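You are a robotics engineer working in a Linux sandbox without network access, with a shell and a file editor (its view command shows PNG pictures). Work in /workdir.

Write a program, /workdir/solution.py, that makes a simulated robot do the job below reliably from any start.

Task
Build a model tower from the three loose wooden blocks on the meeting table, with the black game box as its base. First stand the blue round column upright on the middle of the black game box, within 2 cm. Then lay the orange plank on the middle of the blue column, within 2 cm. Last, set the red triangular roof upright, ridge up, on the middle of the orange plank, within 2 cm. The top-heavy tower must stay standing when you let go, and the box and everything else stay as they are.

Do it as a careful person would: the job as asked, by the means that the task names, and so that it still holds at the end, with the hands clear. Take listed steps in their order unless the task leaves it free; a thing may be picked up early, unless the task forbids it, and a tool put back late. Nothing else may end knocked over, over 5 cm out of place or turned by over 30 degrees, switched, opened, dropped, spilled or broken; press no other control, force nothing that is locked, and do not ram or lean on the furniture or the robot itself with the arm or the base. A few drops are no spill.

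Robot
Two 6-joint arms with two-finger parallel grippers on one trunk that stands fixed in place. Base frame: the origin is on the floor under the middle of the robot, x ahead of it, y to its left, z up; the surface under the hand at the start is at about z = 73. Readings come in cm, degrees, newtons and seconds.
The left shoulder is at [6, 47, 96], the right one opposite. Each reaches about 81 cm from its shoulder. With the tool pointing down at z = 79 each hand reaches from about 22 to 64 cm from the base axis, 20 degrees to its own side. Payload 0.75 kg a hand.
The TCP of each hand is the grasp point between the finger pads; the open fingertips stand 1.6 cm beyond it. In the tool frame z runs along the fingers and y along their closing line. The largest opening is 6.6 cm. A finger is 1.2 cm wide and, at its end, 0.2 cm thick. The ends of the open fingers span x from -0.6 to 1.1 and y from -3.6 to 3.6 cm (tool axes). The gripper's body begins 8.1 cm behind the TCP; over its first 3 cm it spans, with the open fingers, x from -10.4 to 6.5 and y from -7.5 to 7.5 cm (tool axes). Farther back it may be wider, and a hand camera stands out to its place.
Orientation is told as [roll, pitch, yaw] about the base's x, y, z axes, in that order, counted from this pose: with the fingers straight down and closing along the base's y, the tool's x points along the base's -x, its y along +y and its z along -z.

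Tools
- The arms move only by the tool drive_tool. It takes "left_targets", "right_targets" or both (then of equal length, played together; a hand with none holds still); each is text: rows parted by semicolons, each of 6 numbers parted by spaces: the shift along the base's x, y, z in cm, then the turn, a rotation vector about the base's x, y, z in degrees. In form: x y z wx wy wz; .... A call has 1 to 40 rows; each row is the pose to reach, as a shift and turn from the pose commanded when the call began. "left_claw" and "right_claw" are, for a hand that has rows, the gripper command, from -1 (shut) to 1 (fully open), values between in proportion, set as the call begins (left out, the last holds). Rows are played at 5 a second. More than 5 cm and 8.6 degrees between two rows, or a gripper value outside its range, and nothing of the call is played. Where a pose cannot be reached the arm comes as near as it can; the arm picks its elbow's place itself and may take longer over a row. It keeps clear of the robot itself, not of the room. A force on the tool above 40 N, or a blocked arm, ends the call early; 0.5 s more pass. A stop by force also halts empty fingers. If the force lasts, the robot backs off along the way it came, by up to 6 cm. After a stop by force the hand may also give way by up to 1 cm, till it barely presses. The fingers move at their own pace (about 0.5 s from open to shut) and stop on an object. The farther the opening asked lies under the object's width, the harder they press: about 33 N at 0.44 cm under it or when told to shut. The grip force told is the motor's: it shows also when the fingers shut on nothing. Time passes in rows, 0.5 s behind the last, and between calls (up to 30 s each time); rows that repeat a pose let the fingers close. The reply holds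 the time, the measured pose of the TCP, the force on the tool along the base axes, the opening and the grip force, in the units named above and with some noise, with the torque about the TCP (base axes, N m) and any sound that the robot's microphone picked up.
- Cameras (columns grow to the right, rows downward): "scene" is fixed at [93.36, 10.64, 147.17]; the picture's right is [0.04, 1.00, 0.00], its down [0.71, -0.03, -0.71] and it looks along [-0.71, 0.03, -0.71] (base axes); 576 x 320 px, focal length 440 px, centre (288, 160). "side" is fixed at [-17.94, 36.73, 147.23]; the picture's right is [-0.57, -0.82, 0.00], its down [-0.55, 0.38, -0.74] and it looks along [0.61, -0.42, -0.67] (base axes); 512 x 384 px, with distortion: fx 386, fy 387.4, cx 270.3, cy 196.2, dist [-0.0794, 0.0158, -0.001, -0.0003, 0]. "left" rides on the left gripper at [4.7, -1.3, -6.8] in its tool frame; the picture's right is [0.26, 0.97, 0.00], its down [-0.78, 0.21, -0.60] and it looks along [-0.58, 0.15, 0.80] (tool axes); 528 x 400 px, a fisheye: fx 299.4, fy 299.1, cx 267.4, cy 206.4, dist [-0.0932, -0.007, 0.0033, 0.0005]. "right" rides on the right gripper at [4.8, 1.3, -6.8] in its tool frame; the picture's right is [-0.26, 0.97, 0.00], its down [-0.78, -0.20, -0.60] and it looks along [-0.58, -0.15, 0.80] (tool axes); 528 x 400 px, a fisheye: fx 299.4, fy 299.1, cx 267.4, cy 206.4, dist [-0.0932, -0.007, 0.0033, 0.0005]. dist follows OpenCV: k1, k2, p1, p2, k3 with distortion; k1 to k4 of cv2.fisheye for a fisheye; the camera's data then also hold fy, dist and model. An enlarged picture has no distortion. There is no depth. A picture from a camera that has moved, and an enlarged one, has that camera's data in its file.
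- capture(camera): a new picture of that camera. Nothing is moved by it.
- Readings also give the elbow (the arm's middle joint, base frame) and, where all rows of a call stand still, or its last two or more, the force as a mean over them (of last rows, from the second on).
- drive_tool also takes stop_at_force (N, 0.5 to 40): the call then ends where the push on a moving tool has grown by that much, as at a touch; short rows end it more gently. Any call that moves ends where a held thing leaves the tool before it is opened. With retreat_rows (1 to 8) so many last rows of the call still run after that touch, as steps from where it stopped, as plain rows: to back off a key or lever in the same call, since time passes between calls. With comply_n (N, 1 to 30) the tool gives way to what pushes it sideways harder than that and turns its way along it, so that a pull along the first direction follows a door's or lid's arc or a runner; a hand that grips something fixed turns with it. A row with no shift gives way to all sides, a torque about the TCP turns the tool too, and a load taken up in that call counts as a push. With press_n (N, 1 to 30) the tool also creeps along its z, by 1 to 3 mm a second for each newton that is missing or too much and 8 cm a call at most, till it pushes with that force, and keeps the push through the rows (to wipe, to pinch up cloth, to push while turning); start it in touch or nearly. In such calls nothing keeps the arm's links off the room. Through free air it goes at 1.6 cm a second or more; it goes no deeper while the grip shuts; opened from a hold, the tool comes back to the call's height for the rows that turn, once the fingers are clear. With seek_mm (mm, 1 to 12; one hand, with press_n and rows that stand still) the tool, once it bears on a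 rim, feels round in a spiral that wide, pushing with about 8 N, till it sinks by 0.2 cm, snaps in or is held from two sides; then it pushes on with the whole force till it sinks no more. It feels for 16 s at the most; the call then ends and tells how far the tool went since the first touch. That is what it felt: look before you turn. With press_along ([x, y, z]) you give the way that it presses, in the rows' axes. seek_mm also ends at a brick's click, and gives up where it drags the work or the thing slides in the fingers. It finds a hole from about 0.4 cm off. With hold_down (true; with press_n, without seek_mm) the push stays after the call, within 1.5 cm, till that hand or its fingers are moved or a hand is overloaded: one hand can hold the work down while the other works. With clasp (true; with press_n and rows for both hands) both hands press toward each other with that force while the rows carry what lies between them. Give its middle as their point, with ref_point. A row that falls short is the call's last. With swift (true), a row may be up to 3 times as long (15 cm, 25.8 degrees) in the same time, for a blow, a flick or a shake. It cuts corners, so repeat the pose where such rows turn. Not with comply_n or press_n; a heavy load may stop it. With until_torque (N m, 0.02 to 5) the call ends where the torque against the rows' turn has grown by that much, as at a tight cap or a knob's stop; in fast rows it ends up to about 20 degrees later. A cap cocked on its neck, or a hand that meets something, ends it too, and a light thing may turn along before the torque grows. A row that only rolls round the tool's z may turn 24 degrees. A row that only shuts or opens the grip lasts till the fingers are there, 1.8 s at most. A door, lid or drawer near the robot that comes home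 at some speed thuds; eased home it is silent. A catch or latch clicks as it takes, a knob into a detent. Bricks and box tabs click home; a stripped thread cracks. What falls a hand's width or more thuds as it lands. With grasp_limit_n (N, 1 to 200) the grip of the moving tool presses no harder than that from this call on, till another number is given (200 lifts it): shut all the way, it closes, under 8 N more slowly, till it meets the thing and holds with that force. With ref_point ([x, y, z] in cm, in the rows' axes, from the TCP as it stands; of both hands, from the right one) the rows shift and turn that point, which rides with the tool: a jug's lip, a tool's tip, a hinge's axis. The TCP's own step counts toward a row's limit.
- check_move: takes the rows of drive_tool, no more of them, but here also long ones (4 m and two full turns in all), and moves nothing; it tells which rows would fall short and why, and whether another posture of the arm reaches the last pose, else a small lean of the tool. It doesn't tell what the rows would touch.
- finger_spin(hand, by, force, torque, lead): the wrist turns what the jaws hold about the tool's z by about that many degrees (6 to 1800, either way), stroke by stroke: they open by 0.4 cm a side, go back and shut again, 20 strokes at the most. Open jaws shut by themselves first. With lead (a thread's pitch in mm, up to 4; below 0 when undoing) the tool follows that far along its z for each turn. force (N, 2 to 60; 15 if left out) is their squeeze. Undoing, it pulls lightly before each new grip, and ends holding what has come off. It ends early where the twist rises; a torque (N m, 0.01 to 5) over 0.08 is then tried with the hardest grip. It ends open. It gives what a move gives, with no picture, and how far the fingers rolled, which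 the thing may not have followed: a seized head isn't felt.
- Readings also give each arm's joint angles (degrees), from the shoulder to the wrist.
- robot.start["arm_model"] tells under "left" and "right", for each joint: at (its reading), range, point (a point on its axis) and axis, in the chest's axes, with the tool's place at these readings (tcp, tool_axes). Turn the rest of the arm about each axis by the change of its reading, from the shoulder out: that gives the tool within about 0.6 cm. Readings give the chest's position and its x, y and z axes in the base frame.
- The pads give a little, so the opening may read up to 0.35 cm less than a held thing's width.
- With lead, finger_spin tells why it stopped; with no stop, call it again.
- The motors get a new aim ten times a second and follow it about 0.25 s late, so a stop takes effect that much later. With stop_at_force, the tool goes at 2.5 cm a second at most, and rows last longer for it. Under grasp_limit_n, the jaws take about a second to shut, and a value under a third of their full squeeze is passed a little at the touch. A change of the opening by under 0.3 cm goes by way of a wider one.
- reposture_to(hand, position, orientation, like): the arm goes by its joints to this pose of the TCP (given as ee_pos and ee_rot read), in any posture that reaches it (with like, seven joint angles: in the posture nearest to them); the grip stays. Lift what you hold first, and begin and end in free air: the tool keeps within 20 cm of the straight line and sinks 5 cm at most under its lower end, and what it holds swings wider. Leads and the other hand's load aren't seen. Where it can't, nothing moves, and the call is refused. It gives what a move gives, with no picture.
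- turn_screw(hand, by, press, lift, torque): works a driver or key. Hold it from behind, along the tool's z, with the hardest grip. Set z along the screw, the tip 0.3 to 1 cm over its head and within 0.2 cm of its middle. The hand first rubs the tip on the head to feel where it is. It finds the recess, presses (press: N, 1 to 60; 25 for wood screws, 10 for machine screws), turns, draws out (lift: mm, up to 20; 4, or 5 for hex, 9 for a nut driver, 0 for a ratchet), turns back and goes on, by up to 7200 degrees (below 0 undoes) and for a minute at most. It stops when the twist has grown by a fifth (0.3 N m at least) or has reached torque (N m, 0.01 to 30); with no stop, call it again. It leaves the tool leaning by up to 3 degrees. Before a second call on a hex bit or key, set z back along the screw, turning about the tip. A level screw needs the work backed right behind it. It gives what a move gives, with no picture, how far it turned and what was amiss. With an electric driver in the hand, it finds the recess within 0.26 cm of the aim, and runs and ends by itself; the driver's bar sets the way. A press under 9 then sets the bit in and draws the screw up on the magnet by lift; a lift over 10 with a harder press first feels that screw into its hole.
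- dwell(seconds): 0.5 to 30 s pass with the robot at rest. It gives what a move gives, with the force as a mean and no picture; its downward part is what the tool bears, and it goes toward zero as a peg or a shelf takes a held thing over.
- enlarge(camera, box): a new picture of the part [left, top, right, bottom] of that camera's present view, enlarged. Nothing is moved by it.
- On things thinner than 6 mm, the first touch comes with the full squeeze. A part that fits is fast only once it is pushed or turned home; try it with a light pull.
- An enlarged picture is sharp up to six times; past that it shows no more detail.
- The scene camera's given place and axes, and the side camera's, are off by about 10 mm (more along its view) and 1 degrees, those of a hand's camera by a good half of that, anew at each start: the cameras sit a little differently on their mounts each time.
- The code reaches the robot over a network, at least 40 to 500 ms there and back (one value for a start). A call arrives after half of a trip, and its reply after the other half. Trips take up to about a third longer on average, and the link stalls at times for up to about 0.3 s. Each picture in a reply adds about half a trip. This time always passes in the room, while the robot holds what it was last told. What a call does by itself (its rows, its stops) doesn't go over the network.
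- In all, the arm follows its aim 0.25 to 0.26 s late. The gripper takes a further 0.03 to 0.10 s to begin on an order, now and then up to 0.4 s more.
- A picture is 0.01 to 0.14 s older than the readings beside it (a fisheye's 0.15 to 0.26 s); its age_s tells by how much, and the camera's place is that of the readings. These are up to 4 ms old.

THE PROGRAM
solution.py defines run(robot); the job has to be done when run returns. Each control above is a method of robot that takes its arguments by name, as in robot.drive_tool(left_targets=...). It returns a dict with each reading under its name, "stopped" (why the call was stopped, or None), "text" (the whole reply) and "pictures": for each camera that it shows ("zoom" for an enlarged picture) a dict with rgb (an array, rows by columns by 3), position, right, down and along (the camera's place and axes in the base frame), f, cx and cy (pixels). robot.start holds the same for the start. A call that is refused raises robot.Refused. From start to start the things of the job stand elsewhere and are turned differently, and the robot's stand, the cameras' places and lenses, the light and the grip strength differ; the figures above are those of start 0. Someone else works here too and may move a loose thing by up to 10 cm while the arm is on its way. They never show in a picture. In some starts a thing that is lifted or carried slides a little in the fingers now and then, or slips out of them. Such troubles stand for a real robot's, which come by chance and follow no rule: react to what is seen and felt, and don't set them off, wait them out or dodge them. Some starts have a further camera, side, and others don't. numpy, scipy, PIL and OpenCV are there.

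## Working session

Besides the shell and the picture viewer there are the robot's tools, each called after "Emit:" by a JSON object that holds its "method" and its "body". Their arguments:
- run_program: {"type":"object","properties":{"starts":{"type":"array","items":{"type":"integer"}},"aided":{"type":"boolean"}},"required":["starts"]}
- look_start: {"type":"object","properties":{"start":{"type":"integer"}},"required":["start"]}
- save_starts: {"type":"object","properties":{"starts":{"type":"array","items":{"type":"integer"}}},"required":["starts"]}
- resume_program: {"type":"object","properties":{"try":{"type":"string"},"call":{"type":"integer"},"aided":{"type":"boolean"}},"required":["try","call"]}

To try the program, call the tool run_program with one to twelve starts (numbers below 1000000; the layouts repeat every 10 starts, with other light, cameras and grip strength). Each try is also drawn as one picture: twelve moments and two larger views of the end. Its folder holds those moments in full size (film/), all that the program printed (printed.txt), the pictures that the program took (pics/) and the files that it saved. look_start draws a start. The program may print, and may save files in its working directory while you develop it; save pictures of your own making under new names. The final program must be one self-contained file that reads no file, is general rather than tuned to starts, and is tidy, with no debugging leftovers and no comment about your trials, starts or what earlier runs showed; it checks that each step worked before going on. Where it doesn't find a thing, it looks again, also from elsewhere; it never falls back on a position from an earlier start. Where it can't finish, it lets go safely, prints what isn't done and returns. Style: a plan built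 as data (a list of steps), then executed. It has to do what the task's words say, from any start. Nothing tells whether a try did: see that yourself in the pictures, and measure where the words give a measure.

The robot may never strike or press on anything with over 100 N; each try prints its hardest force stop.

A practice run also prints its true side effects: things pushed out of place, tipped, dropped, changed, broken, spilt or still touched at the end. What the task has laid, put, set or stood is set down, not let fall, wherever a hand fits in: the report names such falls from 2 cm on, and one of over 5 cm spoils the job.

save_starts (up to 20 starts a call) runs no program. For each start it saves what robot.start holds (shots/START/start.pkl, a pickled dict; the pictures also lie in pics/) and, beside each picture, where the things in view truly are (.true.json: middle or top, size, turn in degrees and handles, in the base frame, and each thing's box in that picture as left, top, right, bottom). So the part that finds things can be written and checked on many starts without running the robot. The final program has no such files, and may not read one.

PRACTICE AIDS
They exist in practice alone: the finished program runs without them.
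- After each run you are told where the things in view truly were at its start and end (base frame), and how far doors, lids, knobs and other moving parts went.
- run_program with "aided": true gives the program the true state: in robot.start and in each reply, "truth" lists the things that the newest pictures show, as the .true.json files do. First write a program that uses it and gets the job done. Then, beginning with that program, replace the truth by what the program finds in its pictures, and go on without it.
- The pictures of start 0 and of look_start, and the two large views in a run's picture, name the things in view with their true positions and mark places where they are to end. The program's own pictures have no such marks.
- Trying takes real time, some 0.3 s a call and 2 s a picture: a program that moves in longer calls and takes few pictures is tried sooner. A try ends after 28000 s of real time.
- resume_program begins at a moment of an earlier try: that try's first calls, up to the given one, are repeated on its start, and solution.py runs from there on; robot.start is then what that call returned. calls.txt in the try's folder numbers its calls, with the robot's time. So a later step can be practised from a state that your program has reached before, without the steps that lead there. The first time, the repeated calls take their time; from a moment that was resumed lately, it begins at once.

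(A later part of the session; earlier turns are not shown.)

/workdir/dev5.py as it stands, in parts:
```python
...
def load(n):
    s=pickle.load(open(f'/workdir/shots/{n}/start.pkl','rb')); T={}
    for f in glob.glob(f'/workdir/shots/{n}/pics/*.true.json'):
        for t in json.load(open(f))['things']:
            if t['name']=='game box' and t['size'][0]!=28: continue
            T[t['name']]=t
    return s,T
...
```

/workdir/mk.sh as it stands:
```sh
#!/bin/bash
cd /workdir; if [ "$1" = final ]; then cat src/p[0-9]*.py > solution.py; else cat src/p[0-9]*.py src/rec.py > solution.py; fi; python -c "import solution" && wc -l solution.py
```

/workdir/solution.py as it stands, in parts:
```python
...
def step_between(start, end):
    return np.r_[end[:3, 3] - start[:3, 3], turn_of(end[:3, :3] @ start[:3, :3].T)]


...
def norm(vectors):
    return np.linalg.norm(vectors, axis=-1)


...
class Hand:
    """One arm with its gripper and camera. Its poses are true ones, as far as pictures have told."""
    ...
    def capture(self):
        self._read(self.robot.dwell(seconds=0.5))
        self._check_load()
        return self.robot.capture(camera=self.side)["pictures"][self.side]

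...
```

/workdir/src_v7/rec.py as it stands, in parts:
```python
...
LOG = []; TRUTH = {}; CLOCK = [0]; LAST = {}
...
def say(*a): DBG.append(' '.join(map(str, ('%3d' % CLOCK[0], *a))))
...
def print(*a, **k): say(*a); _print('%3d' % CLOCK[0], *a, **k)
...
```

Emit:
{"method": "run_program", "body": {"starts": [160,161,162,163,164,165,166,167,168,169]}}

```text
start 160: the program ran to its end; ended at 258 s after 177 calls; force stops 0; side effects: none; picture: runs/033_start160/film.png
truly, at the start (base frame, cm): toy column middle [42.4, 24.5, 75.5], turned 152.0 degrees; game box middle [44.4, 1.1, 75.0], turned 140.0 degrees; toy plank middle [49.8, 18.2, 74.0], turned -135.0 degrees; toy roof middle [26.0, -12.6, 74.7], turned -135.0 degrees; torn carton front flap middle [54.8, 61.5, 96.6], turned to 100.0 degrees (shut 0.0, open 130.0)
truly, at the end (base frame, cm): toy column middle [44.5, 1.2, 79.5], turned 151.0 degrees; game box middle [44.4, 1.1, 75.0], turned 140.0 degrees; toy plank middle [44.5, 1.3, 83.0], turned -71.0 degrees; toy roof middle [44.3, 1.3, 85.7], turned 89.0 degrees; torn carton front flap middle [54.8, 61.5, 96.6], turned to 100.0 degrees (shut 0.0, open 130.0)
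truly, parts that move: torn carton front flap turns from 0 (shut) to 130 (open) degrees: 100 at the start, 100 to 100 on the way, 100 at the end
Trouble: the red roof is not where it was seen.

start 161: the program ran to its end; ended at 254 s after 180 calls; force stops 0; side effects: none; picture: runs/033_start161/film.png
truly, at the start (base frame, cm): toy column middle [43.4, 6.8, 75.5], turned -172.0 degrees; game box middle [52.3, -6.1, 75.0], turned -135.0 degrees; toy plank middle [52.6, 17.1, 74.0], turned -135.0 degrees; toy roof middle [25.5, -14.7, 74.7], turned -135.0 degrees
truly, at the end (base frame, cm): toy column middle [52.5, -5.9, 79.5], turned 130.0 degrees; game box middle [52.3, -6.1, 75.0], turned -135.0 degrees; toy plank middle [52.4, -6.0, 83.0], turned 135.0 degrees; toy roof middle [52.4, -6.0, 85.7], turned 15.0 degrees; torn carton front flap middle [54.8, 61.5, 96.6], turned to 100.0 degrees (shut 0.0, open 130.0)
truly, parts that move: torn carton front flap turns from 0 (shut) to 130 (open) degrees: 100 at the start, 100 to 100 on the way, 100 at the end
Trouble: the blue column is not where it was seen.

start 162: the program ran to its end; ended at 286 s after 212 calls; force stops 0; side effects: none; picture: runs/033_start162/film.png
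truly, at the start (base frame, cm): toy column middle [52.5, 4.0, 75.5], turned -135.0 degrees; game box middle [49.5, -12.0, 75.0], turned 132.0 degrees; toy plank middle [55.2, 13.2, 74.0], turned -135.0 degrees; toy roof middle [28.8, -15.8, 74.7], turned -135.0 degrees; torn carton front flap middle [51.2, 58.0, 96.6], turned to 100.0 degrees (shut 0.0, open 130.0)
truly, at the end (base frame, cm): toy column middle [49.8, -11.9, 79.5], turned -103.0 degrees; game box middle [49.5, -12.0, 75.0], turned 132.0 degrees; toy plank middle [49.9, -12.0, 83.0], turned 70.0 degrees; toy roof middle [49.9, -11.7, 85.7], turned 70.0 degrees; torn carton front flap middle [51.2, 58.0, 96.6], turned to 100.0 degrees (shut 0.0, open 130.0)
truly, parts that move: torn carton front flap turns from 0 (shut) to 130 (open) degrees: 100 at the start, 100 to 100 on the way, 100 at the end

start 163: the program ran to its end; ended at 245 s after 175 calls; force stops 0; side effects: none; picture: runs/033_start163/film.png
truly, at the start (base frame, cm): toy column middle [43.9, 34.0, 75.5], turned 121.0 degrees; game box middle [51.3, 0.1, 75.0], turned -31.0 degrees; toy plank middle [59.9, 18.7, 74.0], turned -135.0 degrees; toy roof middle [25.0, -10.3, 74.7], turned -135.0 degrees; torn carton front flap middle [54.8, 61.5, 96.6], turned to 100.0 degrees (shut 0.0, open 130.0); bag of wetsuits middle [72.7, 52.0, 91.3], turned -118.0 degrees; torn carton middle [72.7, 52.0, 83.0], turned -118.0 degrees
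truly, at the end (base frame, cm): toy column middle [51.3, 0.1, 79.5], turned -136.0 degrees; game box middle [51.3, 0.1, 75.0], turned -31.0 degrees; toy plank middle [51.2, 0.1, 83.0], turned 148.0 degrees; toy roof middle [51.4, 0.3, 85.7], turned -42.0 degrees; torn carton front flap middle [54.8, 61.5, 96.6], turned to 100.0 degrees (shut 0.0, open 130.0)
truly, parts that move: torn carton front flap turns from 0 (shut) to 130 (open) degrees: 100 at the start, 100 to 100 on the way, 100 at the end
Trouble: the blue column is not where it was seen.

start 164: the program ran to its end; ended at 201 s after 156 calls; force stops 0; side effects: none; picture: runs/033_start164/film.png
truly, at the start (base frame, cm): toy column middle [46.4, 7.5, 75.5], turned 27.0 degrees; game box middle [42.2, -18.9, 75.0], turned 94.0 degrees; toy plank middle [67.3, -20.8, 74.0], turned -180.0 degrees; toy roof middle [24.4, -19.4, 74.7], turned -180.0 degrees; game box middle [39.9, -66.8, 80.7], turned -81.0 degrees; game box middle [39.3, -64.3, 75.6], turned -77.0 degrees
truly, at the end (base frame, cm): toy column middle [42.3, -18.9, 79.5], turned 81.0 degrees; game box middle [42.2, -18.9, 75.0], turned 94.0 degrees; toy plank middle [42.4, -18.8, 83.0], turned 165.0 degrees; toy roof middle [42.7, -18.7, 85.7], turned -16.0 degrees; game box middle [39.9, -66.8, 80.7], turned -81.0 degrees; game box middle [39.3, -64.3, 75.6], turned -77.0 degrees

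start 165: the program ran to its end; ended at 233 s after 157 calls; force stops 0; side effects: none; picture: runs/033_start165/film.png
truly, at the start (base frame, cm): toy column middle [42.2, 23.0, 75.5], turned 50.0 degrees; game box middle [36.2, 6.5, 75.0], turned 127.0 degrees; toy plank middle [55.2, 18.5, 74.0], turned -135.0 degrees; toy roof middle [25.7, -17.3, 74.7], turned -135.0 degrees; torn carton front flap middle [51.2, 58.0, 96.6], turned to 100.0 degrees (shut 0.0, open 130.0); bag of wetsuits middle [69.2, 48.5, 91.3], turned -118.0 degrees; torn carton middle [69.2, 48.5, 83.0], turned -118.0 degrees; swim fin middle [81.3, 35.3, 108.4], turned -52.0 degrees
truly, at the end (base frame, cm): toy column middle [36.3, 6.1, 79.5], turned 49.0 degrees; game box middle [36.2, 6.5, 75.0], turned 127.0 degrees; toy plank middle [36.4, 6.1, 83.0], turned 157.0 degrees; toy roof middle [36.5, 6.2, 85.7], turned 6.0 degrees; torn carton front flap middle [51.2, 58.0, 96.6], turned to 100.0 degrees (shut 0.0, open 130.0)
truly, parts that move: torn carton front flap turns from 0 (shut) to 130 (open) degrees: 100 at the start, 100 to 100 on the way, 100 at the end

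start 166: the program ran to its end; ended at 282 s after 181 calls; force stops 0; side effects: none; picture: runs/033_start166/film.png
truly, at the start (base frame, cm): toy column middle [50.3, 21.8, 75.5], turned 86.0 degrees; game box middle [51.8, -3.8, 75.0], turned -56.0 degrees; toy plank middle [63.6, 18.2, 74.0], turned -135.0 degrees; toy roof middle [29.0, -17.8, 74.7], turned -135.0 degrees
truly, at the end (base frame, cm): toy column middle [51.7, -3.8, 79.5], turned 129.0 degrees; game box middle [51.8, -3.8, 75.0], turned -56.0 degrees; toy plank middle [51.6, -3.8, 83.0], turned 133.0 degrees; toy roof middle [51.8, -3.7, 85.7], turned 14.0 degrees; torn carton front flap middle [61.8, 54.5, 96.6], turned to 100.0 degrees (shut 0.0, open 130.0)
truly, parts that move: torn carton front flap turns from 0 (shut) to 130 (open) degrees: 100 at the start, 100 to 100 on the way, 100 at the end
Trouble: the blue column is not where it was seen.

start 167: the program ran to its end; ended at 515 s after 363 calls; force stops 0; side effects: none; picture: runs/033_start167/film.png
truly, at the start (base frame, cm): toy column middle [50.3, 32.6, 75.5], turned 63.0 degrees; game box middle [51.8, 4.6, 75.0], turned 14.0 degrees; toy plank middle [42.6, 33.4, 74.0], turned -135.0 degrees; toy roof middle [21.5, -3.0, 74.7], turned -135.0 degrees; torn carton front flap middle [54.7, 61.5, 96.6], turned to 100.0 degrees (shut 0.0, open 130.0); bag of wetsuits middle [72.7, 52.0, 91.3], turned -118.0 degrees; torn carton middle [72.7, 52.0, 83.0], turned -118.0 degrees
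truly, at the end (base frame, cm): toy column middle [51.6, 4.6, 79.5], turned 97.0 degrees; game box middle [51.8, 4.6, 75.0], turned 14.0 degrees; toy plank middle [51.8, 4.6, 83.0], turned -35.0 degrees; toy roof middle [52.0, 4.5, 85.7], turned -34.0 degrees; torn carton front flap middle [54.7, 61.5, 96.6], turned to 100.0 degrees (shut 0.0, open 130.0)
truly, parts that move: torn carton front flap turns from 0 (shut) to 130 (open) degrees: 100 at the start, 100 to 100 on the way, 100 at the end
Trouble: the blue column is not where it was seen.
Trouble: the orange plank is no longer between the fingers.
Trouble: the left arm was stopped: it lags by more than the joints' friction explains.
Trouble: the left arm was stopped: it lags by more than the joints' friction explains.
Trouble: the left arm was stopped: it lags by more than the joints' friction explains.
Trouble: the left arm was stopped: it lags by more than the joints' friction explains.
Trouble: the red roof could not be brought onto its place.
Trouble: the red roof could not be brought onto its place.
Trouble: the red roof could not be brought onto its place.

start 168: the program ran to its end; ended at 219 s after 155 calls; force stops 0; side effects: none; picture: runs/033_start168/film.png
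truly, at the start (base frame, cm): toy column middle [45.2, 5.9, 75.5], turned 13.0 degrees; game box middle [45.3, -14.7, 75.0], turned 72.0 degrees; toy plank middle [67.2, -14.5, 74.0], turned 180.0 degrees; toy roof middle [22.4, -20.9, 74.7], turned 180.0 degrees; game box middle [39.9, -56.8, 80.7], turned -81.0 degrees; game box middle [39.3, -54.3, 75.6], turned -77.0 degrees
truly, at the end (base frame, cm): toy column middle [45.2, -14.9, 79.5], turned -45.0 degrees; game box middle [45.3, -14.7, 75.0], turned 72.0 degrees; toy plank middle [45.2, -14.9, 83.0], turned -177.0 degrees; toy roof middle [45.3, -14.9, 85.7], turned 3.0 degrees; game box middle [39.9, -56.8, 80.7], turned -81.0 degrees; game box middle [39.3, -54.3, 75.6], turned -77.0 degrees

start 169: the program ran to its end; ended at 231 s after 146 calls; force stops 0; side effects: none; picture: runs/033_start169/film.png
truly, at the start (base frame, cm): toy column middle [39.6, 25.6, 75.5], turned 147.0 degrees; game box middle [41.3, -9.2, 75.0], turned -135.0 degrees; toy plank middle [47.7, 14.5, 74.0], turned -135.0 degrees; toy roof middle [29.8, -31.0, 74.7], turned -135.0 degrees; torn carton front flap middle [51.2, 50.9, 96.6], turned to 100.0 degrees (shut 0.0, open 130.0)
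truly, at the end (base frame, cm): toy column middle [41.4, -9.3, 79.5], turned 56.0 degrees; game box middle [41.3, -9.2, 75.0], turned -135.0 degrees; toy plank middle [41.2, -9.7, 83.0], turned 124.0 degrees; toy roof middle [41.3, -9.8, 85.7], turned 122.0 degrees; torn carton front flap middle [51.2, 50.9, 96.6], turned to 100.0 degrees (shut 0.0, open 130.0)
truly, parts that move: torn carton front flap turns from 0 (shut) to 130 (open) degrees: 100 at the start, 100 to 100 on the way, 100 at the end
```

View /workdir/runs/033_start167/film.png

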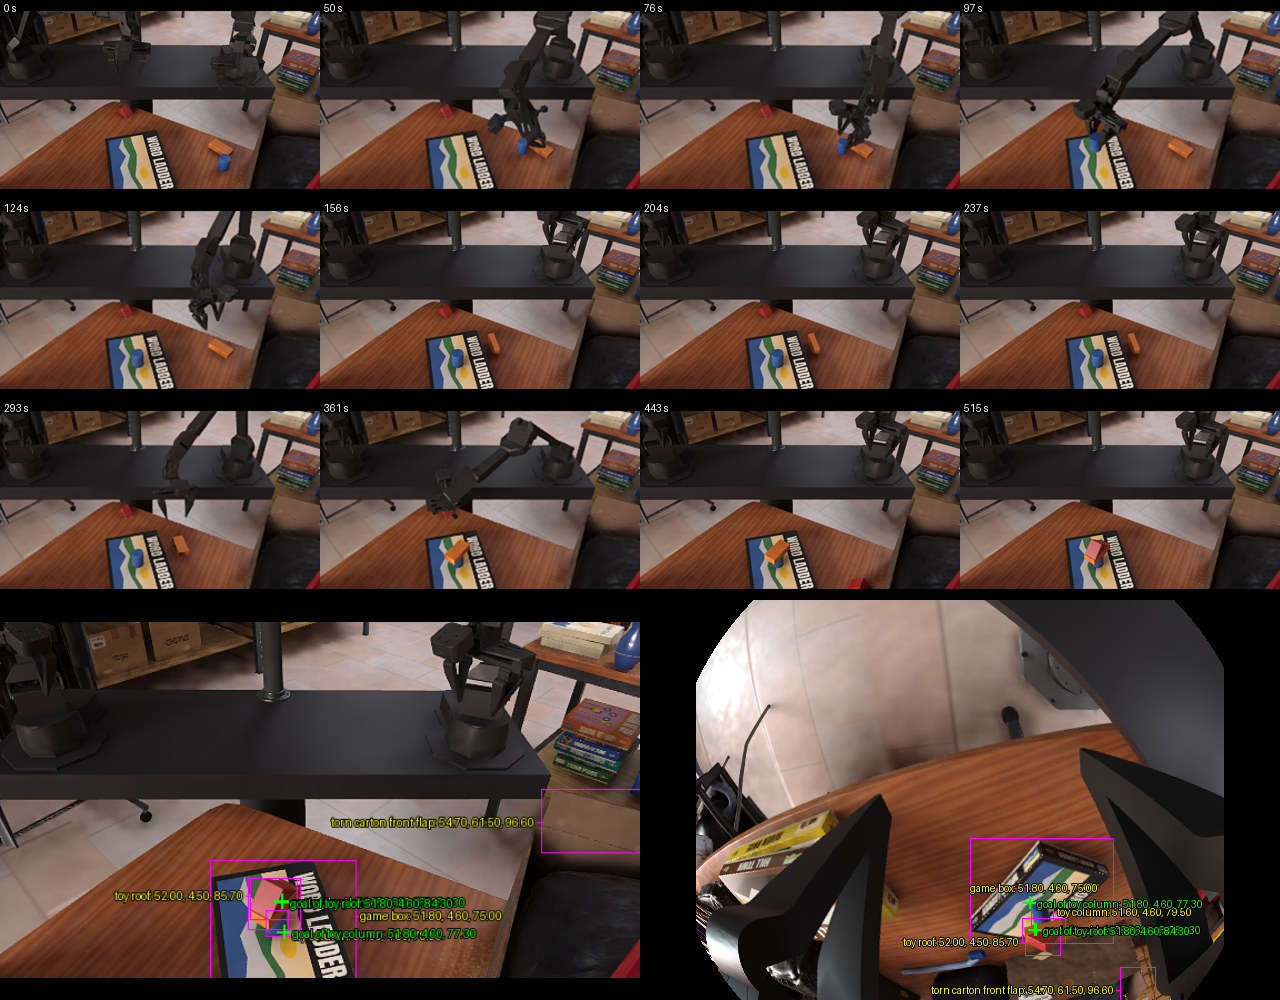

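```bash
cd /workdir; ./mk.sh; awk '{printf "%s:%s:%s ", $1, $2, substr($4,1,3)}' runs/033_start167/calls.txt | fold -w 220 | head -30; ls runs/033_start167/pics | wc -l
```

```text
1877 solution.py
1:34.0:dri 2:38.3:dri 3:39.4:dwe 4:39.6:cap 5:40.5:dri 6:41.6:dri 7:42.5:dri 8:43.3:dri 9:44.2:dri 10:45.2:dri 11:46.1:dri 12:47.2:dri 13:48.3:dwe 14:48.5:cap 15:50.3:dri 16:54.1:dri 17:54.3:cap 18:54.5:cap 19:55.7:dwe 2
0:55.9:cap 21:57.3:dwe 22:57.5:cap 23:65.7:dri 24:66.9:dwe 25:67.0:cap 26:68.1:dri 27:69.2:dri 28:70.1:dri 29:70.9:dri 30:71.8:dri 31:72.8:dri 32:73.6:dri 33:74.5:dri 34:75.4:dri 35:76.2:dri 36:77.3:dwe 37:77.5:cap 38:78
.5:dri 39:79.6:dri 40:80.4:dri 41:81.3:dri 42:82.6:dwe 43:82.7:cap 44:83.1:cap 45:83.3:cap 46:86.4:dri 47:87.5:dwe 48:87.7:cap 49:89.8:cap 50:90.1:cap 51:97.3:dri 52:98.5:dwe 53:98.7:cap 54:99.9:dri 55:101.0:dri 56:102.0
:dri 57:102.9:dri 58:104.0:dri 59:104.9:dri 60:105.7:dri 61:106.5:dri 62:107.7:dwe 63:107.8:cap 64:108.9:dri 65:109.8:dri 66:110.9:dwe 67:111.1:cap 68:112.2:dri 69:113.0:dri 70:115.1:dri 71:116.7:dri 72:117.9:dwe 73:118.
1:cap 74:123.9:dri 75:125.0:dwe 76:125.2:cap 77:126.2:dri 78:127.3:dri 79:128.4:dri 80:129.2:dri 81:130.1:dri 82:131.0:dri 83:131.8:dri 84:132.7:dri 85:133.5:dri 86:134.7:dwe 87:134.8:cap 88:135.8:dri 89:136.9:dri 90:137
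.8:dri 91:138.9:dwe 92:139.1:cap 93:141.1:dri 94:142.3:dwe 95:142.4:cap 96:148.5:dri 97:151.6:dri 98:156.1:dri 99:156.3:cap 100:156.5:cap 101:157.7:dwe 102:157.9:cap 103:159.3:dwe 104:159.4:cap 105:180.2:dri 106:181.4:dw
e 107:181.6:cap 108:182.7:dri 109:183.7:dri 110:187.5:dri 111:187.6:cap 112:187.9:cap 113:189.1:dwe 114:189.3:cap 115:190.5:dwe 116:190.7:cap 117:196.2:dri 118:197.4:dwe 119:197.5:cap 120:198.8:dri 121:199.8:dri 122:203.
7:dri 123:203.9:cap 124:204.1:cap 125:205.3:dwe 126:205.5:cap 127:206.7:dwe 128:206.9:cap 129:212.3:dri 130:213.5:dwe 131:213.7:cap 132:215.0:dri 133:216.0:dri 134:219.9:dri 135:220.1:cap 136:220.3:cap 137:221.5:dwe 138:
221.7:cap 139:222.9:dwe 140:223.1:cap 141:229.3:dri 142:230.4:dwe 143:230.6:cap 144:231.7:dri 145:232.7:dri 146:237.2:dri 147:237.4:cap 148:237.7:cap 149:238.9:dwe 150:239.0:cap 151:240.3:dwe 152:240.4:cap 153:246.4:dri 
154:247.6:dwe 155:247.7:cap 156:248.8:dri 157:249.9:dri 158:250.8:dri 159:251.6:dri 160:252.4:dri 161:253.3:dri 162:254.1:dri 163:255.1:dri 164:256.3:dwe 165:256.4:cap 166:257.6:dri 167:258.7:dri 168:259.6:dri 169:260.8:
dwe 170:260.9:cap 171:262.5:dri 172:263.9:dri 173:268.4:dri 174:268.5:cap 175:268.8:cap 176:270.0:dwe 177:270.2:cap 178:271.4:dwe 179:271.5:cap 180:293.4:dri 181:294.5:dwe 182:294.7:cap 183:295.1:cap 184:295.3:cap 185:29
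7.4:dri 186:298.4:dri 187:299.2:dri 188:300.1:dri 189:301.0:dri 190:301.9:dri 191:302.7:dri 192:303.6:dri 193:304.4:dri 194:305.6:dwe 195:305.7:cap 196:306.7:dri 197:307.8:dri 198:308.6:dri 199:309.5:dri 200:310.7:dwe 20
1:310.8:cap 202:312.8:dri 203:313.9:dwe 204:314.1:cap 205:319.4:dri 206:320.5:dwe 207:320.7:cap 208:323.4:dri 209:324.5:dwe 210:324.7:cap 211:325.8:dri 212:326.9:dri 213:328.1:dri 214:329.0:dri 215:330.1:dwe 216:330.3:ca
p 217:331.4:dri 218:332.5:dwe 219:332.6:cap 220:333.7:dri 221:334.5:dri 222:335.4:dri 223:336.2:dri 224:338.3:dri 225:340.0:dri 226:341.1:dwe 227:341.2:cap 228:360.9:dri 229:362.1:dwe 230:362.2:cap 231:363.2:dri 232:364.
3:dri 233:365.2:dri 234:366.0:dri 235:366.9:dri 236:367.7:dri 237:368.8:dri 238:369.8:dri 239:371.0:dwe 240:371.2:cap 241:372.1:dri 242:373.2:dri 243:374.4:dri 244:375.5:dwe 245:375.7:cap 246:377.6:dri 247:378.8:dwe 248:
378.9:cap 249:385.4:dri 250:386.9:dri 251:388.0:dwe 252:388.2:cap 253:390.6:dri 254:391.8:dwe 255:391.9:cap 256:393.3:dri 257:395.5:dri 258:396.7:dwe 259:396.9:cap 260:399.2:dri 261:400.3:dwe 262:400.5:cap 263:402.1:dri 
264:404.4:dri 265:405.5:dwe 266:405.6:cap 267:407.9:dri 268:409.1:dwe 269:409.2:cap 270:410.8:dri 271:416.5:dri 272:417.7:dwe 273:417.8:cap 274:418.8:dri 275:419.9:dri 276:420.9:dri 277:421.8:dri 278:422.7:dri 279:423.9:
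dwe 280:424.1:cap 281:425.1:dri 282:426.2:dwe 283:426.4:cap 284:427.3:dri 285:428.2:dri 286:429.1:dri 287:429.9:dri 288:430.7:dri 289:431.6:dri 290:432.4:dri 291:433.3:dri 292:434.9:dri 293:436.6:dri 294:437.7:dwe 295:43
7.9:cap 296:443.2:dri 297:443.3:cap 298:443.5:cap 299:444.8:dwe 300:444.9:cap 301:446.1:dwe 302:446.2:cap 303:453.7:dri 304:454.8:dwe 305:454.9:cap 306:455.9:dri 307:457.0:dri 308:458.0:dri 309:458.9:dri 310:459.7:dri 31
1:460.9:dri 312:461.7:dri 313:462.6:dri 314:463.5:dri 315:464.3:dri 316:465.5:dwe 317:465.6:cap 318:466.6:dri 319:467.7:dri 320:468.8:dri 321:469.6:dri 322:470.5:dri 323:471.4:dri 324:472.5:dwe 325:472.7:cap 326:473.7:dr
i 327:474.8:dwe 328:475.0:cap 329:476.0:dri 330:477.8:dri 331:479.0:dwe 332:479.2:cap 333:485.7:dri 334:486.8:dwe 335:486.9:cap 336:489.2:dri 337:490.4:dwe 338:490.5:cap 339:491.5:dri 340:492.6:dri 341:493.4:dri 342:494.
3:dri 343:495.1:dri 344:496.3:dwe 345:496.4:cap 346:497.5:dri 347:498.3:dri 348:499.5:dwe 349:499.6:cap 350:500.6:dri 351:501.5:dri 352:502.3:dri 353:504.4:dri 354:506.1:dri 355:507.2:dwe 356:507.4:cap 357:511.8:dri 358:
511.9:cap 359:512.1:cap 360:513.4:dwe 361:513.5:cap 362:514.8:dwe 363:514.9:cap 200
```

Emit:
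{"method": "run_program", "body": {"starts": [167], "aided": true}}

```text
start 167: the program ran to its end; ended at 213 s after 148 calls; force stops 0; side effects: none; picture: runs/034_start167/film.png
truly, at the start (base frame, cm): toy column middle [50.3, 32.6, 75.5], turned 63.0 degrees; game box middle [51.8, 4.6, 75.0], turned 14.0 degrees; toy plank middle [42.6, 33.4, 74.0], turned -135.0 degrees; toy roof middle [21.5, -3.0, 74.7], turned -135.0 degrees; torn carton front flap middle [54.7, 61.5, 96.6], turned to 100.0 degrees (shut 0.0, open 130.0); bag of wetsuits middle [72.7, 52.0, 91.3], turned -118.0 degrees; torn carton middle [72.7, 52.0, 83.0], turned -118.0 degrees
truly, at the end (base frame, cm): toy column middle [51.8, 4.5, 79.5], turned -36.0 degrees; game box middle [51.8, 4.6, 75.0], turned 14.0 degrees; toy plank middle [51.7, 4.8, 83.0], turned 145.0 degrees; toy roof middle [51.5, 4.7, 85.7], turned -26.0 degrees; torn carton front flap middle [54.7, 61.5, 96.6], turned to 100.0 degrees (shut 0.0, open 130.0)
truly, parts that move: torn carton front flap turns from 0 (shut) to 130 (open) degrees: 100 at the start, 100 to 100 on the way, 100 at the end
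```

Emit:
{"method": "resume_program", "body": {"try": "033_start167", "call": 104, "aided": true}}

```text
start 167: the program ran to its end; ended at 160 s after 0 calls; force stops 0; side effects: block was dropped, not set down; picture: runs/035_start167/film.png
truly, at the start (base frame, cm): toy column middle [50.3, 32.6, 75.5], turned 63.0 degrees; game box middle [51.8, 4.6, 75.0], turned 14.0 degrees; toy plank middle [42.6, 33.4, 74.0], turned -135.0 degrees; toy roof middle [21.5, -3.0, 74.7], turned -135.0 degrees; torn carton front flap middle [54.7, 61.5, 96.6], turned to 100.0 degrees (shut 0.0, open 130.0); bag of wetsuits middle [72.7, 52.0, 91.3], turned -118.0 degrees; torn carton middle [72.7, 52.0, 83.0], turned -118.0 degrees
truly, at the end (base frame, cm): toy column middle [51.6, 4.6, 79.5], turned 97.0 degrees; game box middle [51.8, 4.6, 75.0], turned 14.0 degrees; toy plank middle [41.8, 16.6, 75.0], turned 13.0 degrees; toy roof middle [21.5, -3.0, 74.7], turned -135.0 degrees; torn carton front flap middle [54.7, 61.5, 96.6], turned to 100.0 degrees (shut 0.0, open 130.0)
truly, parts that move: torn carton front flap turns from 0 (shut) to 130 (open) degrees: 100 at the start, 100 to 100 on the way, 100 at the end
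Traceback (most recent call last):
  File "solution.py", line 1873, in run
    try: _run(Rec(robot))
         ~~~~^^^^^^^^^^^^
  File "solution.py", line 1790, in run
    builder = Builder(robot, PLAN)
  File "solution.py", line 1560, in __init__
    self.scene.survey(robot.start["pictures"])
    ~~~~~~~~~~~~~~~~~^^^^^^^^^^^^^^^^^^^^^^^^^
  File "solution.py", line 1834, in g
    r = f(self, *a, **k); after(self, r, *a, **k); return r
  File "solution.py", line 1399, in survey
    picture = pictures[hand.side] if pictures else hand.capture()
              ~~~~~~~~^^^^^^^^^^^
KeyError: 'left'
```

```bash
cd /workdir; cat > src/exp_resume.py <<'E'

# ================================================================ practice: begin in the middle of an earlier try
def resumed(robot):
    start = dict(robot.dwell(seconds=0.5)); start['pictures'] = {}
    for name in ('scene', 'side', 'left', 'right'):
        try: start['pictures'][name] = robot.capture(camera=name)['pictures'][name]
        except Exception as e: say('no camera', name)
    robot.start = start
    _plain(robot)
_plain = _run; _run = resumed
_dr = Hand._drive
def dr(h, rows, claw=None):
    r0 = h.reading
    try: _dr(h, rows, claw)
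    finally: say('       drive', len(rows), np.asarray(rows[-1]), 'went', step_between(r0, h.reading), 'lead', h.lead, LOG[-1][3].get(h.side + '_ft_force'), LOG[-1][3].get(h.side + '_joint angles'))
Hand._drive = dr
E
cat src/p[0-9]*.py src/rec.py src/exp_resume.py > solution.py; python -c "import solution"
```

```text
(no output)
```

Emit:
{"method": "resume_program", "body": {"try": "033_start167", "call": 104, "aided": true}}

```text
start 167: the program ran to its end; ended at 357 s after 139 calls; force stops 0; side effects: none; picture: runs/036_start167/film.png
truly, at the start (base frame, cm): toy column middle [50.3, 32.6, 75.5], turned 63.0 degrees; game box middle [51.8, 4.6, 75.0], turned 14.0 degrees; toy plank middle [42.6, 33.4, 74.0], turned -135.0 degrees; toy roof middle [21.5, -3.0, 74.7], turned -135.0 degrees; torn carton front flap middle [54.7, 61.5, 96.6], turned to 100.0 degrees (shut 0.0, open 130.0); bag of wetsuits middle [72.7, 52.0, 91.3], turned -118.0 degrees; torn carton middle [72.7, 52.0, 83.0], turned -118.0 degrees
truly, at the end (base frame, cm): toy column middle [51.6, 4.6, 79.5], turned 97.0 degrees; game box middle [51.8, 4.6, 75.0], turned 14.0 degrees; toy plank middle [51.8, 4.6, 83.0], turned -40.0 degrees; toy roof middle [51.7, 4.7, 85.7], turned -30.0 degrees; torn carton front flap middle [54.7, 61.5, 96.6], turned to 100.0 degrees (shut 0.0, open 130.0)
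truly, parts that move: torn carton front flap turns from 0 (shut) to 130 (open) degrees: 100 at the start, 100 to 100 on the way, 100 at the end
```

```bash
cd /workdir; sed -n 1,45p runs/036_start167/dbg.txt | cut -c1-250
```

```text
  5 survey {'me box': ([50.8, 4.4, 77.0], 14, 0), 'd roof': ([20.2, -3.3, 73.0], 47, 0), ' plank': ([40.8, 17.4, 75.0], 13, 90), 'column': ([50.9, 4.6, 77.0], 0, 0)} cpu 24
  5 LEG tip over orange plank left cost 0.0 along 0 skew 0 [40.7 17.9 76.2] yaw 13 lean -15 d 49.0 q [-12.  65. -41.  37.] 
  5   route r worst 0.0 top 104
  6        drive 2 [-0.24  0.09 -0.72 -0.84 -1.53  0.31] went [-0.24  0.16 -0.76 -1.07 -0.84  0.28] lead [-0.   -0.07  0.04  0.24 -0.7   0.03] [10.2, 3.9, 4.9] [26.0, -26.3, 0.0, 119.1, 1.2, 87.4, -29.3]
  6   route l worst 0.0 top 105
  7        drive 14 [ 15.39 -19.73 -19.08   9.34  15.92  67.59] went [ 15.04 -19.34 -19.09  10.32  14.71  67.4 ] lead [ 0.35 -0.39  0.01 -1.36  0.42  0.42] [-14.4, 9.2, -0.1] [34.3, 34.2, 0.0, 77.4, 10.4, 81.1, 45.0]
  9    look l lid 92/95 92/95 90/95. roll 1.3 off [-0.5 -0.4 -0. ] [-0.2 -1.   0.1] sd 0.41 
  9      inspect orange plank True credit 0.92 shown 1.00 pinch [-0.37 11.19 -0.41] err [ 0.32  0.19 -0.  ] tilt 90.0/90
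 10        drive 2 [ 0.05  0.03 -1.   -0.2  -0.04  0.02] went [ 0.12 -0.24 -0.6  -0.56 -0.14  0.06] lead [ 0.28 -0.12 -0.39 -0.99  0.52  0.38] [1.6, -0.7, 6.0] [34.3, 35.0, 0.0, 77.3, 10.8, 79.9, 44.7]
 11        drive 2 [-0.03  0.29 -1.4   0.17  0.06 -0.04] went [-0.17  0.37 -1.42 -0.   -0.   -0.1 ] lead [ 0.42 -0.2  -0.38 -0.83  0.58  0.44] [2.0, -2.4, 6.1] [34.1, 35.5, 0.0, 79.3, 10.8, 77.5, 43.9]
 12        drive 1 [ 0.18 -0.06 -0.98 -0.03  0.02  0.06] went [ 0.1  -0.01 -1.04  0.05  0.22 -0.03] lead [ 0.49 -0.25 -0.32 -0.9   0.38  0.53] [-1.9, 0.9, 4.6] [34.0, 36.7, 0.0, 79.4, 10.9, 76.5, 43.6]
 13        drive 1 [ 0.12 -0.03 -0.94 -0.27 -0.23  0.09] went [ 0.12 -0.04 -0.95  0.    0.    0.1 ] lead [ 0.49 -0.24 -0.3  -1.18  0.15  0.53] [-3.3, 2.3, 4.2] [34.0, 37.8, 0.0, 79.4, 10.9, 75.4, 43.4]
 14        drive 1 [ 0.04  0.03 -0.99 -0.47 -0.26  0.  ] went [ 0.11 -0.17 -0.84 -0.63 -0.26  0.39] lead [ 0.42 -0.03 -0.45 -1.02  0.15  0.13] [2.6, -1.9, 4.1] [33.9, 38.5, 0.0, 79.9, 11.5, 73.7, 43.2]
 15        drive 2 [-0.03  0.23 -1.14 -0.04 -0.05 -0.39] went [-0.09  0.25 -1.2  -0.21 -0.36 -0.62] lead [ 0.48 -0.06 -0.4  -0.85  0.47  0.36] [1.7, -1.6, 5.3] [33.7, 39.1, 0.0, 81.2, 11.5, 71.5, 42.0]
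 16        drive 1 [ 0.1  -0.   -0.94 -0.03  0.28  0.23] went [-0.14  0.2  -1.11  0.52  0.74  0.01] lead [ 0.71 -0.26 -0.23 -1.39  0.    0.59] [-9.4, 7.0, 4.4] [33.6, 40.5, 0.0, 81.2, 11.5, 71.1, 41.8]
 17        drive 1 [ 0.23 -0.21  0.17 -0.54 -0.46  0.21] went [ 0.23 -0.12 -0.01 -0.33 -0.28  0.31] lead [ 0.71 -0.35 -0.05 -1.6  -0.17  0.48] [-13.5, 9.0, 3.9] [33.5, 40.6, 0.0, 81.0, 11.7, 70.7, 41.8]
 18        drive 1 [-0.01 -0.09  0.18 -0.21 -0.17 -0.11] went [ 0.04 -0.08 -0.01 -0.28 -0.07 -0.02] lead [ 0.67 -0.37  0.14 -1.54 -0.27  0.39] [-4.2, 3.5, 2.7] [33.5, 40.6, 0.0, 81.0, 11.8, 70.6, 41.8]
 19        drive 1 [-0.05 -0.01  0.19  0.07 -0.1  -0.1 ] went [ 0.   -0.01 -0.01  0.    0.    0.  ] lead [ 0.62 -0.37  0.33 -1.46 -0.37  0.29] [-5.1, 3.7, 0.5] [33.5, 40.6, 0.0, 81.0, 11.9, 70.6, 41.8]
 19      eased, miss [-0.05 -0.01  0.2   0.07 -0.1  -0.1 ]
 21    look l lid  roll 1.3 off [-0.4 -0.4 -0. ] [-0.2 -1.1  0.1] sd 0.58 
 21      inspect orange plank True credit 0.78 shown 1.00 pinch [-0.26  3.81 -0.52] err [0.54 0.21 0.  ] tilt 90.0/90
 22        drive 1 [ 0.09  0.02 -0.88  0.03  0.03  0.1 ] went [ 0.18 -0.1  -0.22 -0.28 -0.48 -0.09] lead [ 0.53 -0.25 -0.33 -1.15  0.14  0.48] [-1.7, 0.8, 5.1] [33.5, 40.8, 0.0, 80.9, 11.9, 69.8, 41.5]
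 23        drive 2 [-0.01  0.12 -1.53  0.34  0.54  0.28] went [-0.04  0.05 -1.51  0.23  0.26  0.12] lead [ 0.55 -0.18 -0.35 -1.04  0.41  0.65] [-0.5, 0.1, 5.1] [33.5, 42.6, 0.0, 81.0, 11.9, 68.4, 41.3]
 24        drive 1 [ 0.1   0.08 -0.9   0.14  0.31  0.25] went [-0.06  0.29 -1.07  0.3   0.79  0.36] lead [ 0.72 -0.39 -0.17 -1.2  -0.08  0.55] [-10.2, 7.2, 5.8] [33.2, 43.9, 0.0, 80.9, 12.2, 67.9, 41.1]
 25        drive 1 [ 0.16 -0.21  0.17 -0.16 -0.48 -0.12] went [ 0.28 -0.18  0.07 -0.21 -0.36 -0.02] lead [ 0.59 -0.42 -0.08 -1.15 -0.19  0.44] [-11.1, 7.1, 3.6] [33.2, 44.1, 0.0, 80.3, 12.1, 68.0, 41.1]
 26        drive 1 [-0.13 -0.04  0.09  0.05 -0.12 -0.11] went [ 0.01  0.   -0.01  0.    0.    0.  ] lead [ 0.45 -0.46  0.03 -1.1  -0.31  0.32] [-3.2, 2.8, 3.6] [33.2, 44.1, 0.0, 80.3, 12.1, 68.0, 41.1]
 27        drive 1 [-0.14 -0.04  0.1   0.05 -0.12 -0.12] went [-0.21 -0.13 -0.11  0.12 -0.07 -0.13] lead [ 0.52 -0.37  0.24 -1.16 -0.36  0.33] [7.7, -4.6, 0.5] [33.5, 44.1, 0.0, 80.5, 12.1, 67.7, 41.3]
 27      eased, miss [ 0.06  0.09  0.22 -0.06 -0.04  0.  ]
 29    look l lid  roll 1.1 off [-0.5 -0.4 -0.2] [-0.3 -1.3  0.2] sd 0.59 
 29      inspect orange plank True credit 0.90 shown 1.00 pinch [-0.09  0.87 -0.43] err [0.53 0.21 0.  ] tilt 90.0/90
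 30        drive 3 [-1.42  4.26  3.25  1.08  0.37 -0.33] went [-1.69  4.26  2.19  1.73  1.36 -0.01] lead [ 0.79 -0.37  1.3  -1.81 -1.34  0.01] [15.1, -9.3, -5.5] [30.6, 37.1, 0.0, 89.8, 10.6, 68.1, 39.2]
 31        drive 4 [-0.02  0.24  8.79  1.81  1.34 -0.01] went [ 0.11  0.35  8.48  1.87  1.52 -0.5 ] lead [ 0.66 -0.48  1.61 -1.87 -1.52  0.5 ] [1.3, 0.6, -8.4] [30.5, 30.0, 0.0, 84.2, 9.0, 82.7, 41.8]
 31   route l worst 0.0 top 101
 32        drive 11 [-15.5   15.38  14.84 -10.08 -14.54 -67.38] went [-14.6   14.81  16.31 -12.54 -14.74 -67.  ] lead [-0.23  0.09  0.14 -0.1   0.08 -0.07] [8.9, -5.4, 3.9] [24.2, -25.6, 0.0, 118.5, 0.4, 88.6, -29.9]
 38 survey {'me box': ([50.8, 4.4, 77.0], 14, 0), 'd roof': ([20.2, -3.3, 73.0], 47, 0), ' plank': ([40.1, 18.8, 73.0], 19, 0), 'column': ([50.9, 4.6, 77.0], 0, 0)} cpu 38
 38 LEG carry orange plank left cost 0.8 along 0 skew 0 [40.1 18.8 74.1] yaw 19 lean 22 d 40.8 q [ 37.  36. -97.  45.] 
 38   route l worst 0.2 top 103
 39        drive 14 [ 10.79 -20.4  -20.24  -4.28 -23.61  72.34] went [ 10.05 -19.86 -19.84  -3.13 -24.4   71.93] lead [ 0.51 -0.45 -0.25 -1.41 -0.1   0.01] [-7.0, 10.6, 1.0] [54.2, 21.2, 0.0, 108.0, -28.0, 50.6, 90.8]
 41    look l lid 21/32 21/32 30/37. roll 0.8 off [-1.5 -1.4  0. ] [-2.3 -1.8 -1.2] sd 1.09 
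 41      inspect orange plank True credit 0.98 shown 1.00 pinch [-6.22 -0.72 10.37] err [-0.18  0.15 -0.  ] tilt 0.0/0
 42        drive 2 [ 0.67  0.26 -0.71 -0.   -0.04 -0.48] went [ 0.65  0.22 -0.6   0.21 -0.35 -0.26] lead [ 0.53 -0.41 -0.36 -1.62  0.22 -0.21] [-3.9, 4.0, 5.5] [53.5, 22.5, 0.0, 107.6, -29.2, 49.6, 90.9]
 43        drive 2 [ 0.64  0.25 -0.8  -0.34  0.37 -0.73] went [ 0.7   0.2  -0.81 -0.59  0.34 -0.39] lead [ 0.47 -0.35 -0.35 -1.37  0.27 -0.55] [-3.5, 3.7, 4.2] [52.2, 23.5, 0.0, 107.6, -29.0, 47.7, 89.8]
 44        drive 1 [ 0.56  0.27 -0.68  0.12  0.09 -0.87] went [ 0.5   0.25 -0.66  0.3   0.3  -0.95] lead [ 0.53 -0.34 -0.37 -1.54  0.08 -0.46] [-3.5, 3.7, 4.6] [51.3, 24.4, 0.0, 107.6, -29.3, 46.4, 88.5]
 45        drive 2 [ 0.68  0.23 -0.71 -0.31 -0.15 -0.43] went [ 0.65  0.13 -0.74 -0.6  -0.28 -0.45] lead [ 0.55 -0.23 -0.34 -1.25  0.22 -0.44] [-2.4, 1.9, 5.1] [50.4, 25.5, 0.0, 107.5, -30.0, 44.5, 88.2]
 46        drive 1 [ 0.65  0.32 -0.66  0.16  0.18 -0.49] went [ 0.53  0.53 -0.81  0.64  0.49 -0.91] lead [ 0.67 -0.44 -0.19 -1.73 -0.07 -0.01] [-7.9, 7.5, 4.4] [49.3, 26.6, 0.0, 107.5, -30.2, 43.6, 86.7]
```

```bash
cd /workdir; cat > t_lead2.py <<'E'
import pickle,glob,sys,numpy as np
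from solution import *
import builtins; print=builtins.print
np.set_printoptions(precision=2,suppress=True,linewidth=200)
A=[]
for f in sorted(glob.glob('runs/*/log.pkl')):
    if int(f.split('/')[1][:3])<19 or '035' in f or '036' in f: continue
    try: L=pickle.load(open(f,'rb'))
    except Exception: continue
    st=L[0][1]; cmd={s:np.array(st[s+'_ee_pos'],float) for s in('left','right')}; reset={s:0 for s in cmd}; R=[]
    for e in L:
        if e[0]=='call' and e[1]=='drive_tool':
            s='left' if 'left_targets' in e[2] else 'right'
            rows=np.array([r.split() for r in e[2][s+'_targets'].split(';')],float)
            cmd[s]=cmd[s]+rows[-1,:3]; p=np.array(e[3][s+'_ee_pos'])
            if e[3]['stopped'] or 'out of reach' in e[3]['text'] or 'press_n' in e[2]: cmd[s]=p.copy(); reset[s]=1
            ease=len(rows)<=3 and np.linalg.norm(rows[-1,:3])<2.6 and abs(rows[-1,3:]).sum()>0
            R.append([*(cmd[s]-p),*e[3][s+'_ft_force'],reset[s],ease])
    R=np.array(R); A.append(R)
    for k in(0,1):
        r=R[(R[:,6]==k)&(R[:,7]==1)]
        if len(r): print(f.split('/')[1],'after-reset' if k else 'plain      ',len(r),'xy %.2f z %.2f..%.2f  Fxy %.1f Fz %.1f..%.1f'%(np.hypot(r[:,0],r[:,1]).max(),r[:,2].min(),r[:,2].max(),np.hypot(r[:,3],r[:,4]).max(),r[:,5].min(),r[:,5].max()), ' all z max %.2f'%R[R[:,6]==k,2].max())
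E
python t_lead2.py
```

```text
019_start56 plain       22 xy 1.16 z -0.34..2.47  Fxy 26.6 Fz -8.4..6.5  all z max 2.72
020_start105 plain       29 xy 2.03 z -2.31..-0.20  Fxy 17.8 Fz -7.6..8.5  all z max 0.07
021_start82 plain       58 xy 1.77 z -0.41..1.84  Fxy 35.2 Fz -8.7..5.6  all z max 1.84
021_start82 after-reset 1 xy 0.00 z 0.00..0.00  Fxy 18.8 Fz 0.9..0.9  all z max 0.00
021_start83 plain       45 xy 2.18 z -0.17..2.43  Fxy 35.4 Fz -9.2..6.9  all z max 2.43
021_start86 plain       27 xy 1.16 z -0.28..2.47  Fxy 27.6 Fz -8.2..6.1  all z max 2.85
022_start80 plain       77 xy 0.81 z -1.12..1.99  Fxy 28.0 Fz -3.3..6.0  all z max 2.51
022_start81 plain       57 xy 0.76 z -0.76..1.29  Fxy 26.0 Fz -8.3..8.3  all z max 2.61
022_start85 plain       93 xy 0.80 z -1.10..0.86  Fxy 23.0 Fz -8.4..6.3  all z max 1.78
022_start89 plain       53 xy 2.45 z -4.59..0.19  Fxy 16.8 Fz 2.9..35.5  all z max 1.91
022_start89 after-reset 134 xy 3.74 z -5.71..0.00  Fxy 22.5 Fz -1.5..37.0  all z max 1.95
023_start89 plain       93 xy 0.73 z -1.10..0.34  Fxy 24.6 Fz -1.8..7.0  all z max 3.08
024_start90 plain       74 xy 0.71 z -1.00..2.52  Fxy 24.6 Fz -9.7..7.0  all z max 2.52
024_start91 plain       63 xy 0.75 z -1.01..2.48  Fxy 37.0 Fz -5.8..7.2  all z max 2.48
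024_start92 plain       102 xy 1.22 z -0.84..2.37  Fxy 32.8 Fz -11.1..11.0  all z max 2.56
024_start93 plain       68 xy 0.69 z -0.64..0.89  Fxy 28.9 Fz -1.4..6.9  all z max 2.57
024_start94 plain       59 xy 0.70 z -0.80..1.29  Fxy 23.1 Fz -8.3..7.0  all z max 1.48
024_start95 plain       67 xy 0.74 z -1.15..1.22  Fxy 24.2 Fz -4.0..6.9  all z max 2.41
024_start96 plain       57 xy 0.71 z -0.85..1.10  Fxy 28.0 Fz 0.3..6.6  all z max 3.39
024_start96 after-reset 16 xy 0.50 z -0.48..0.46  Fxy 14.6 Fz 3.6..6.1  all z max 2.78
024_start97 plain       70 xy 0.90 z -0.46..2.22  Fxy 26.8 Fz -7.6..6.2  all z max 2.49
024_start98 plain       65 xy 0.63 z -0.81..0.65  Fxy 29.2 Fz -0.5..7.5  all z max 1.83
024_start99 plain       66 xy 0.68 z -1.14..3.08  Fxy 21.2 Fz -8.9..7.0  all z max 3.08
029_start133 plain       98 xy 0.66 z -0.52..1.00  Fxy 29.7 Fz -1.5..7.9  all z max 3.63
030_start122 plain       62 xy 1.21 z -0.84..1.09  Fxy 36.4 Fz -4.2..7.5  all z max 2.48
030_start130 plain       73 xy 1.00 z -0.99..2.04  Fxy 29.3 Fz -8.8..6.5  all z max 2.54
030_start130 after-reset 23 xy 0.54 z -0.97..1.43  Fxy 25.7 Fz -1.7..5.4  all z max 2.33
030_start133 plain       58 xy 0.66 z -0.56..0.62  Fxy 28.4 Fz 0.7..7.1  all z max 2.94
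030_start137 plain       30 xy 0.68 z -0.53..1.26  Fxy 21.8 Fz -0.4..6.6  all z max 3.03
030_start137 after-reset 39 xy 0.94 z -0.43..2.27  Fxy 26.8 Fz -7.8..6.8  all z max 3.37
034_start167 plain       60 xy 0.78 z -0.42..2.18  Fxy 25.9 Fz -8.8..7.3  all z max 3.36
```

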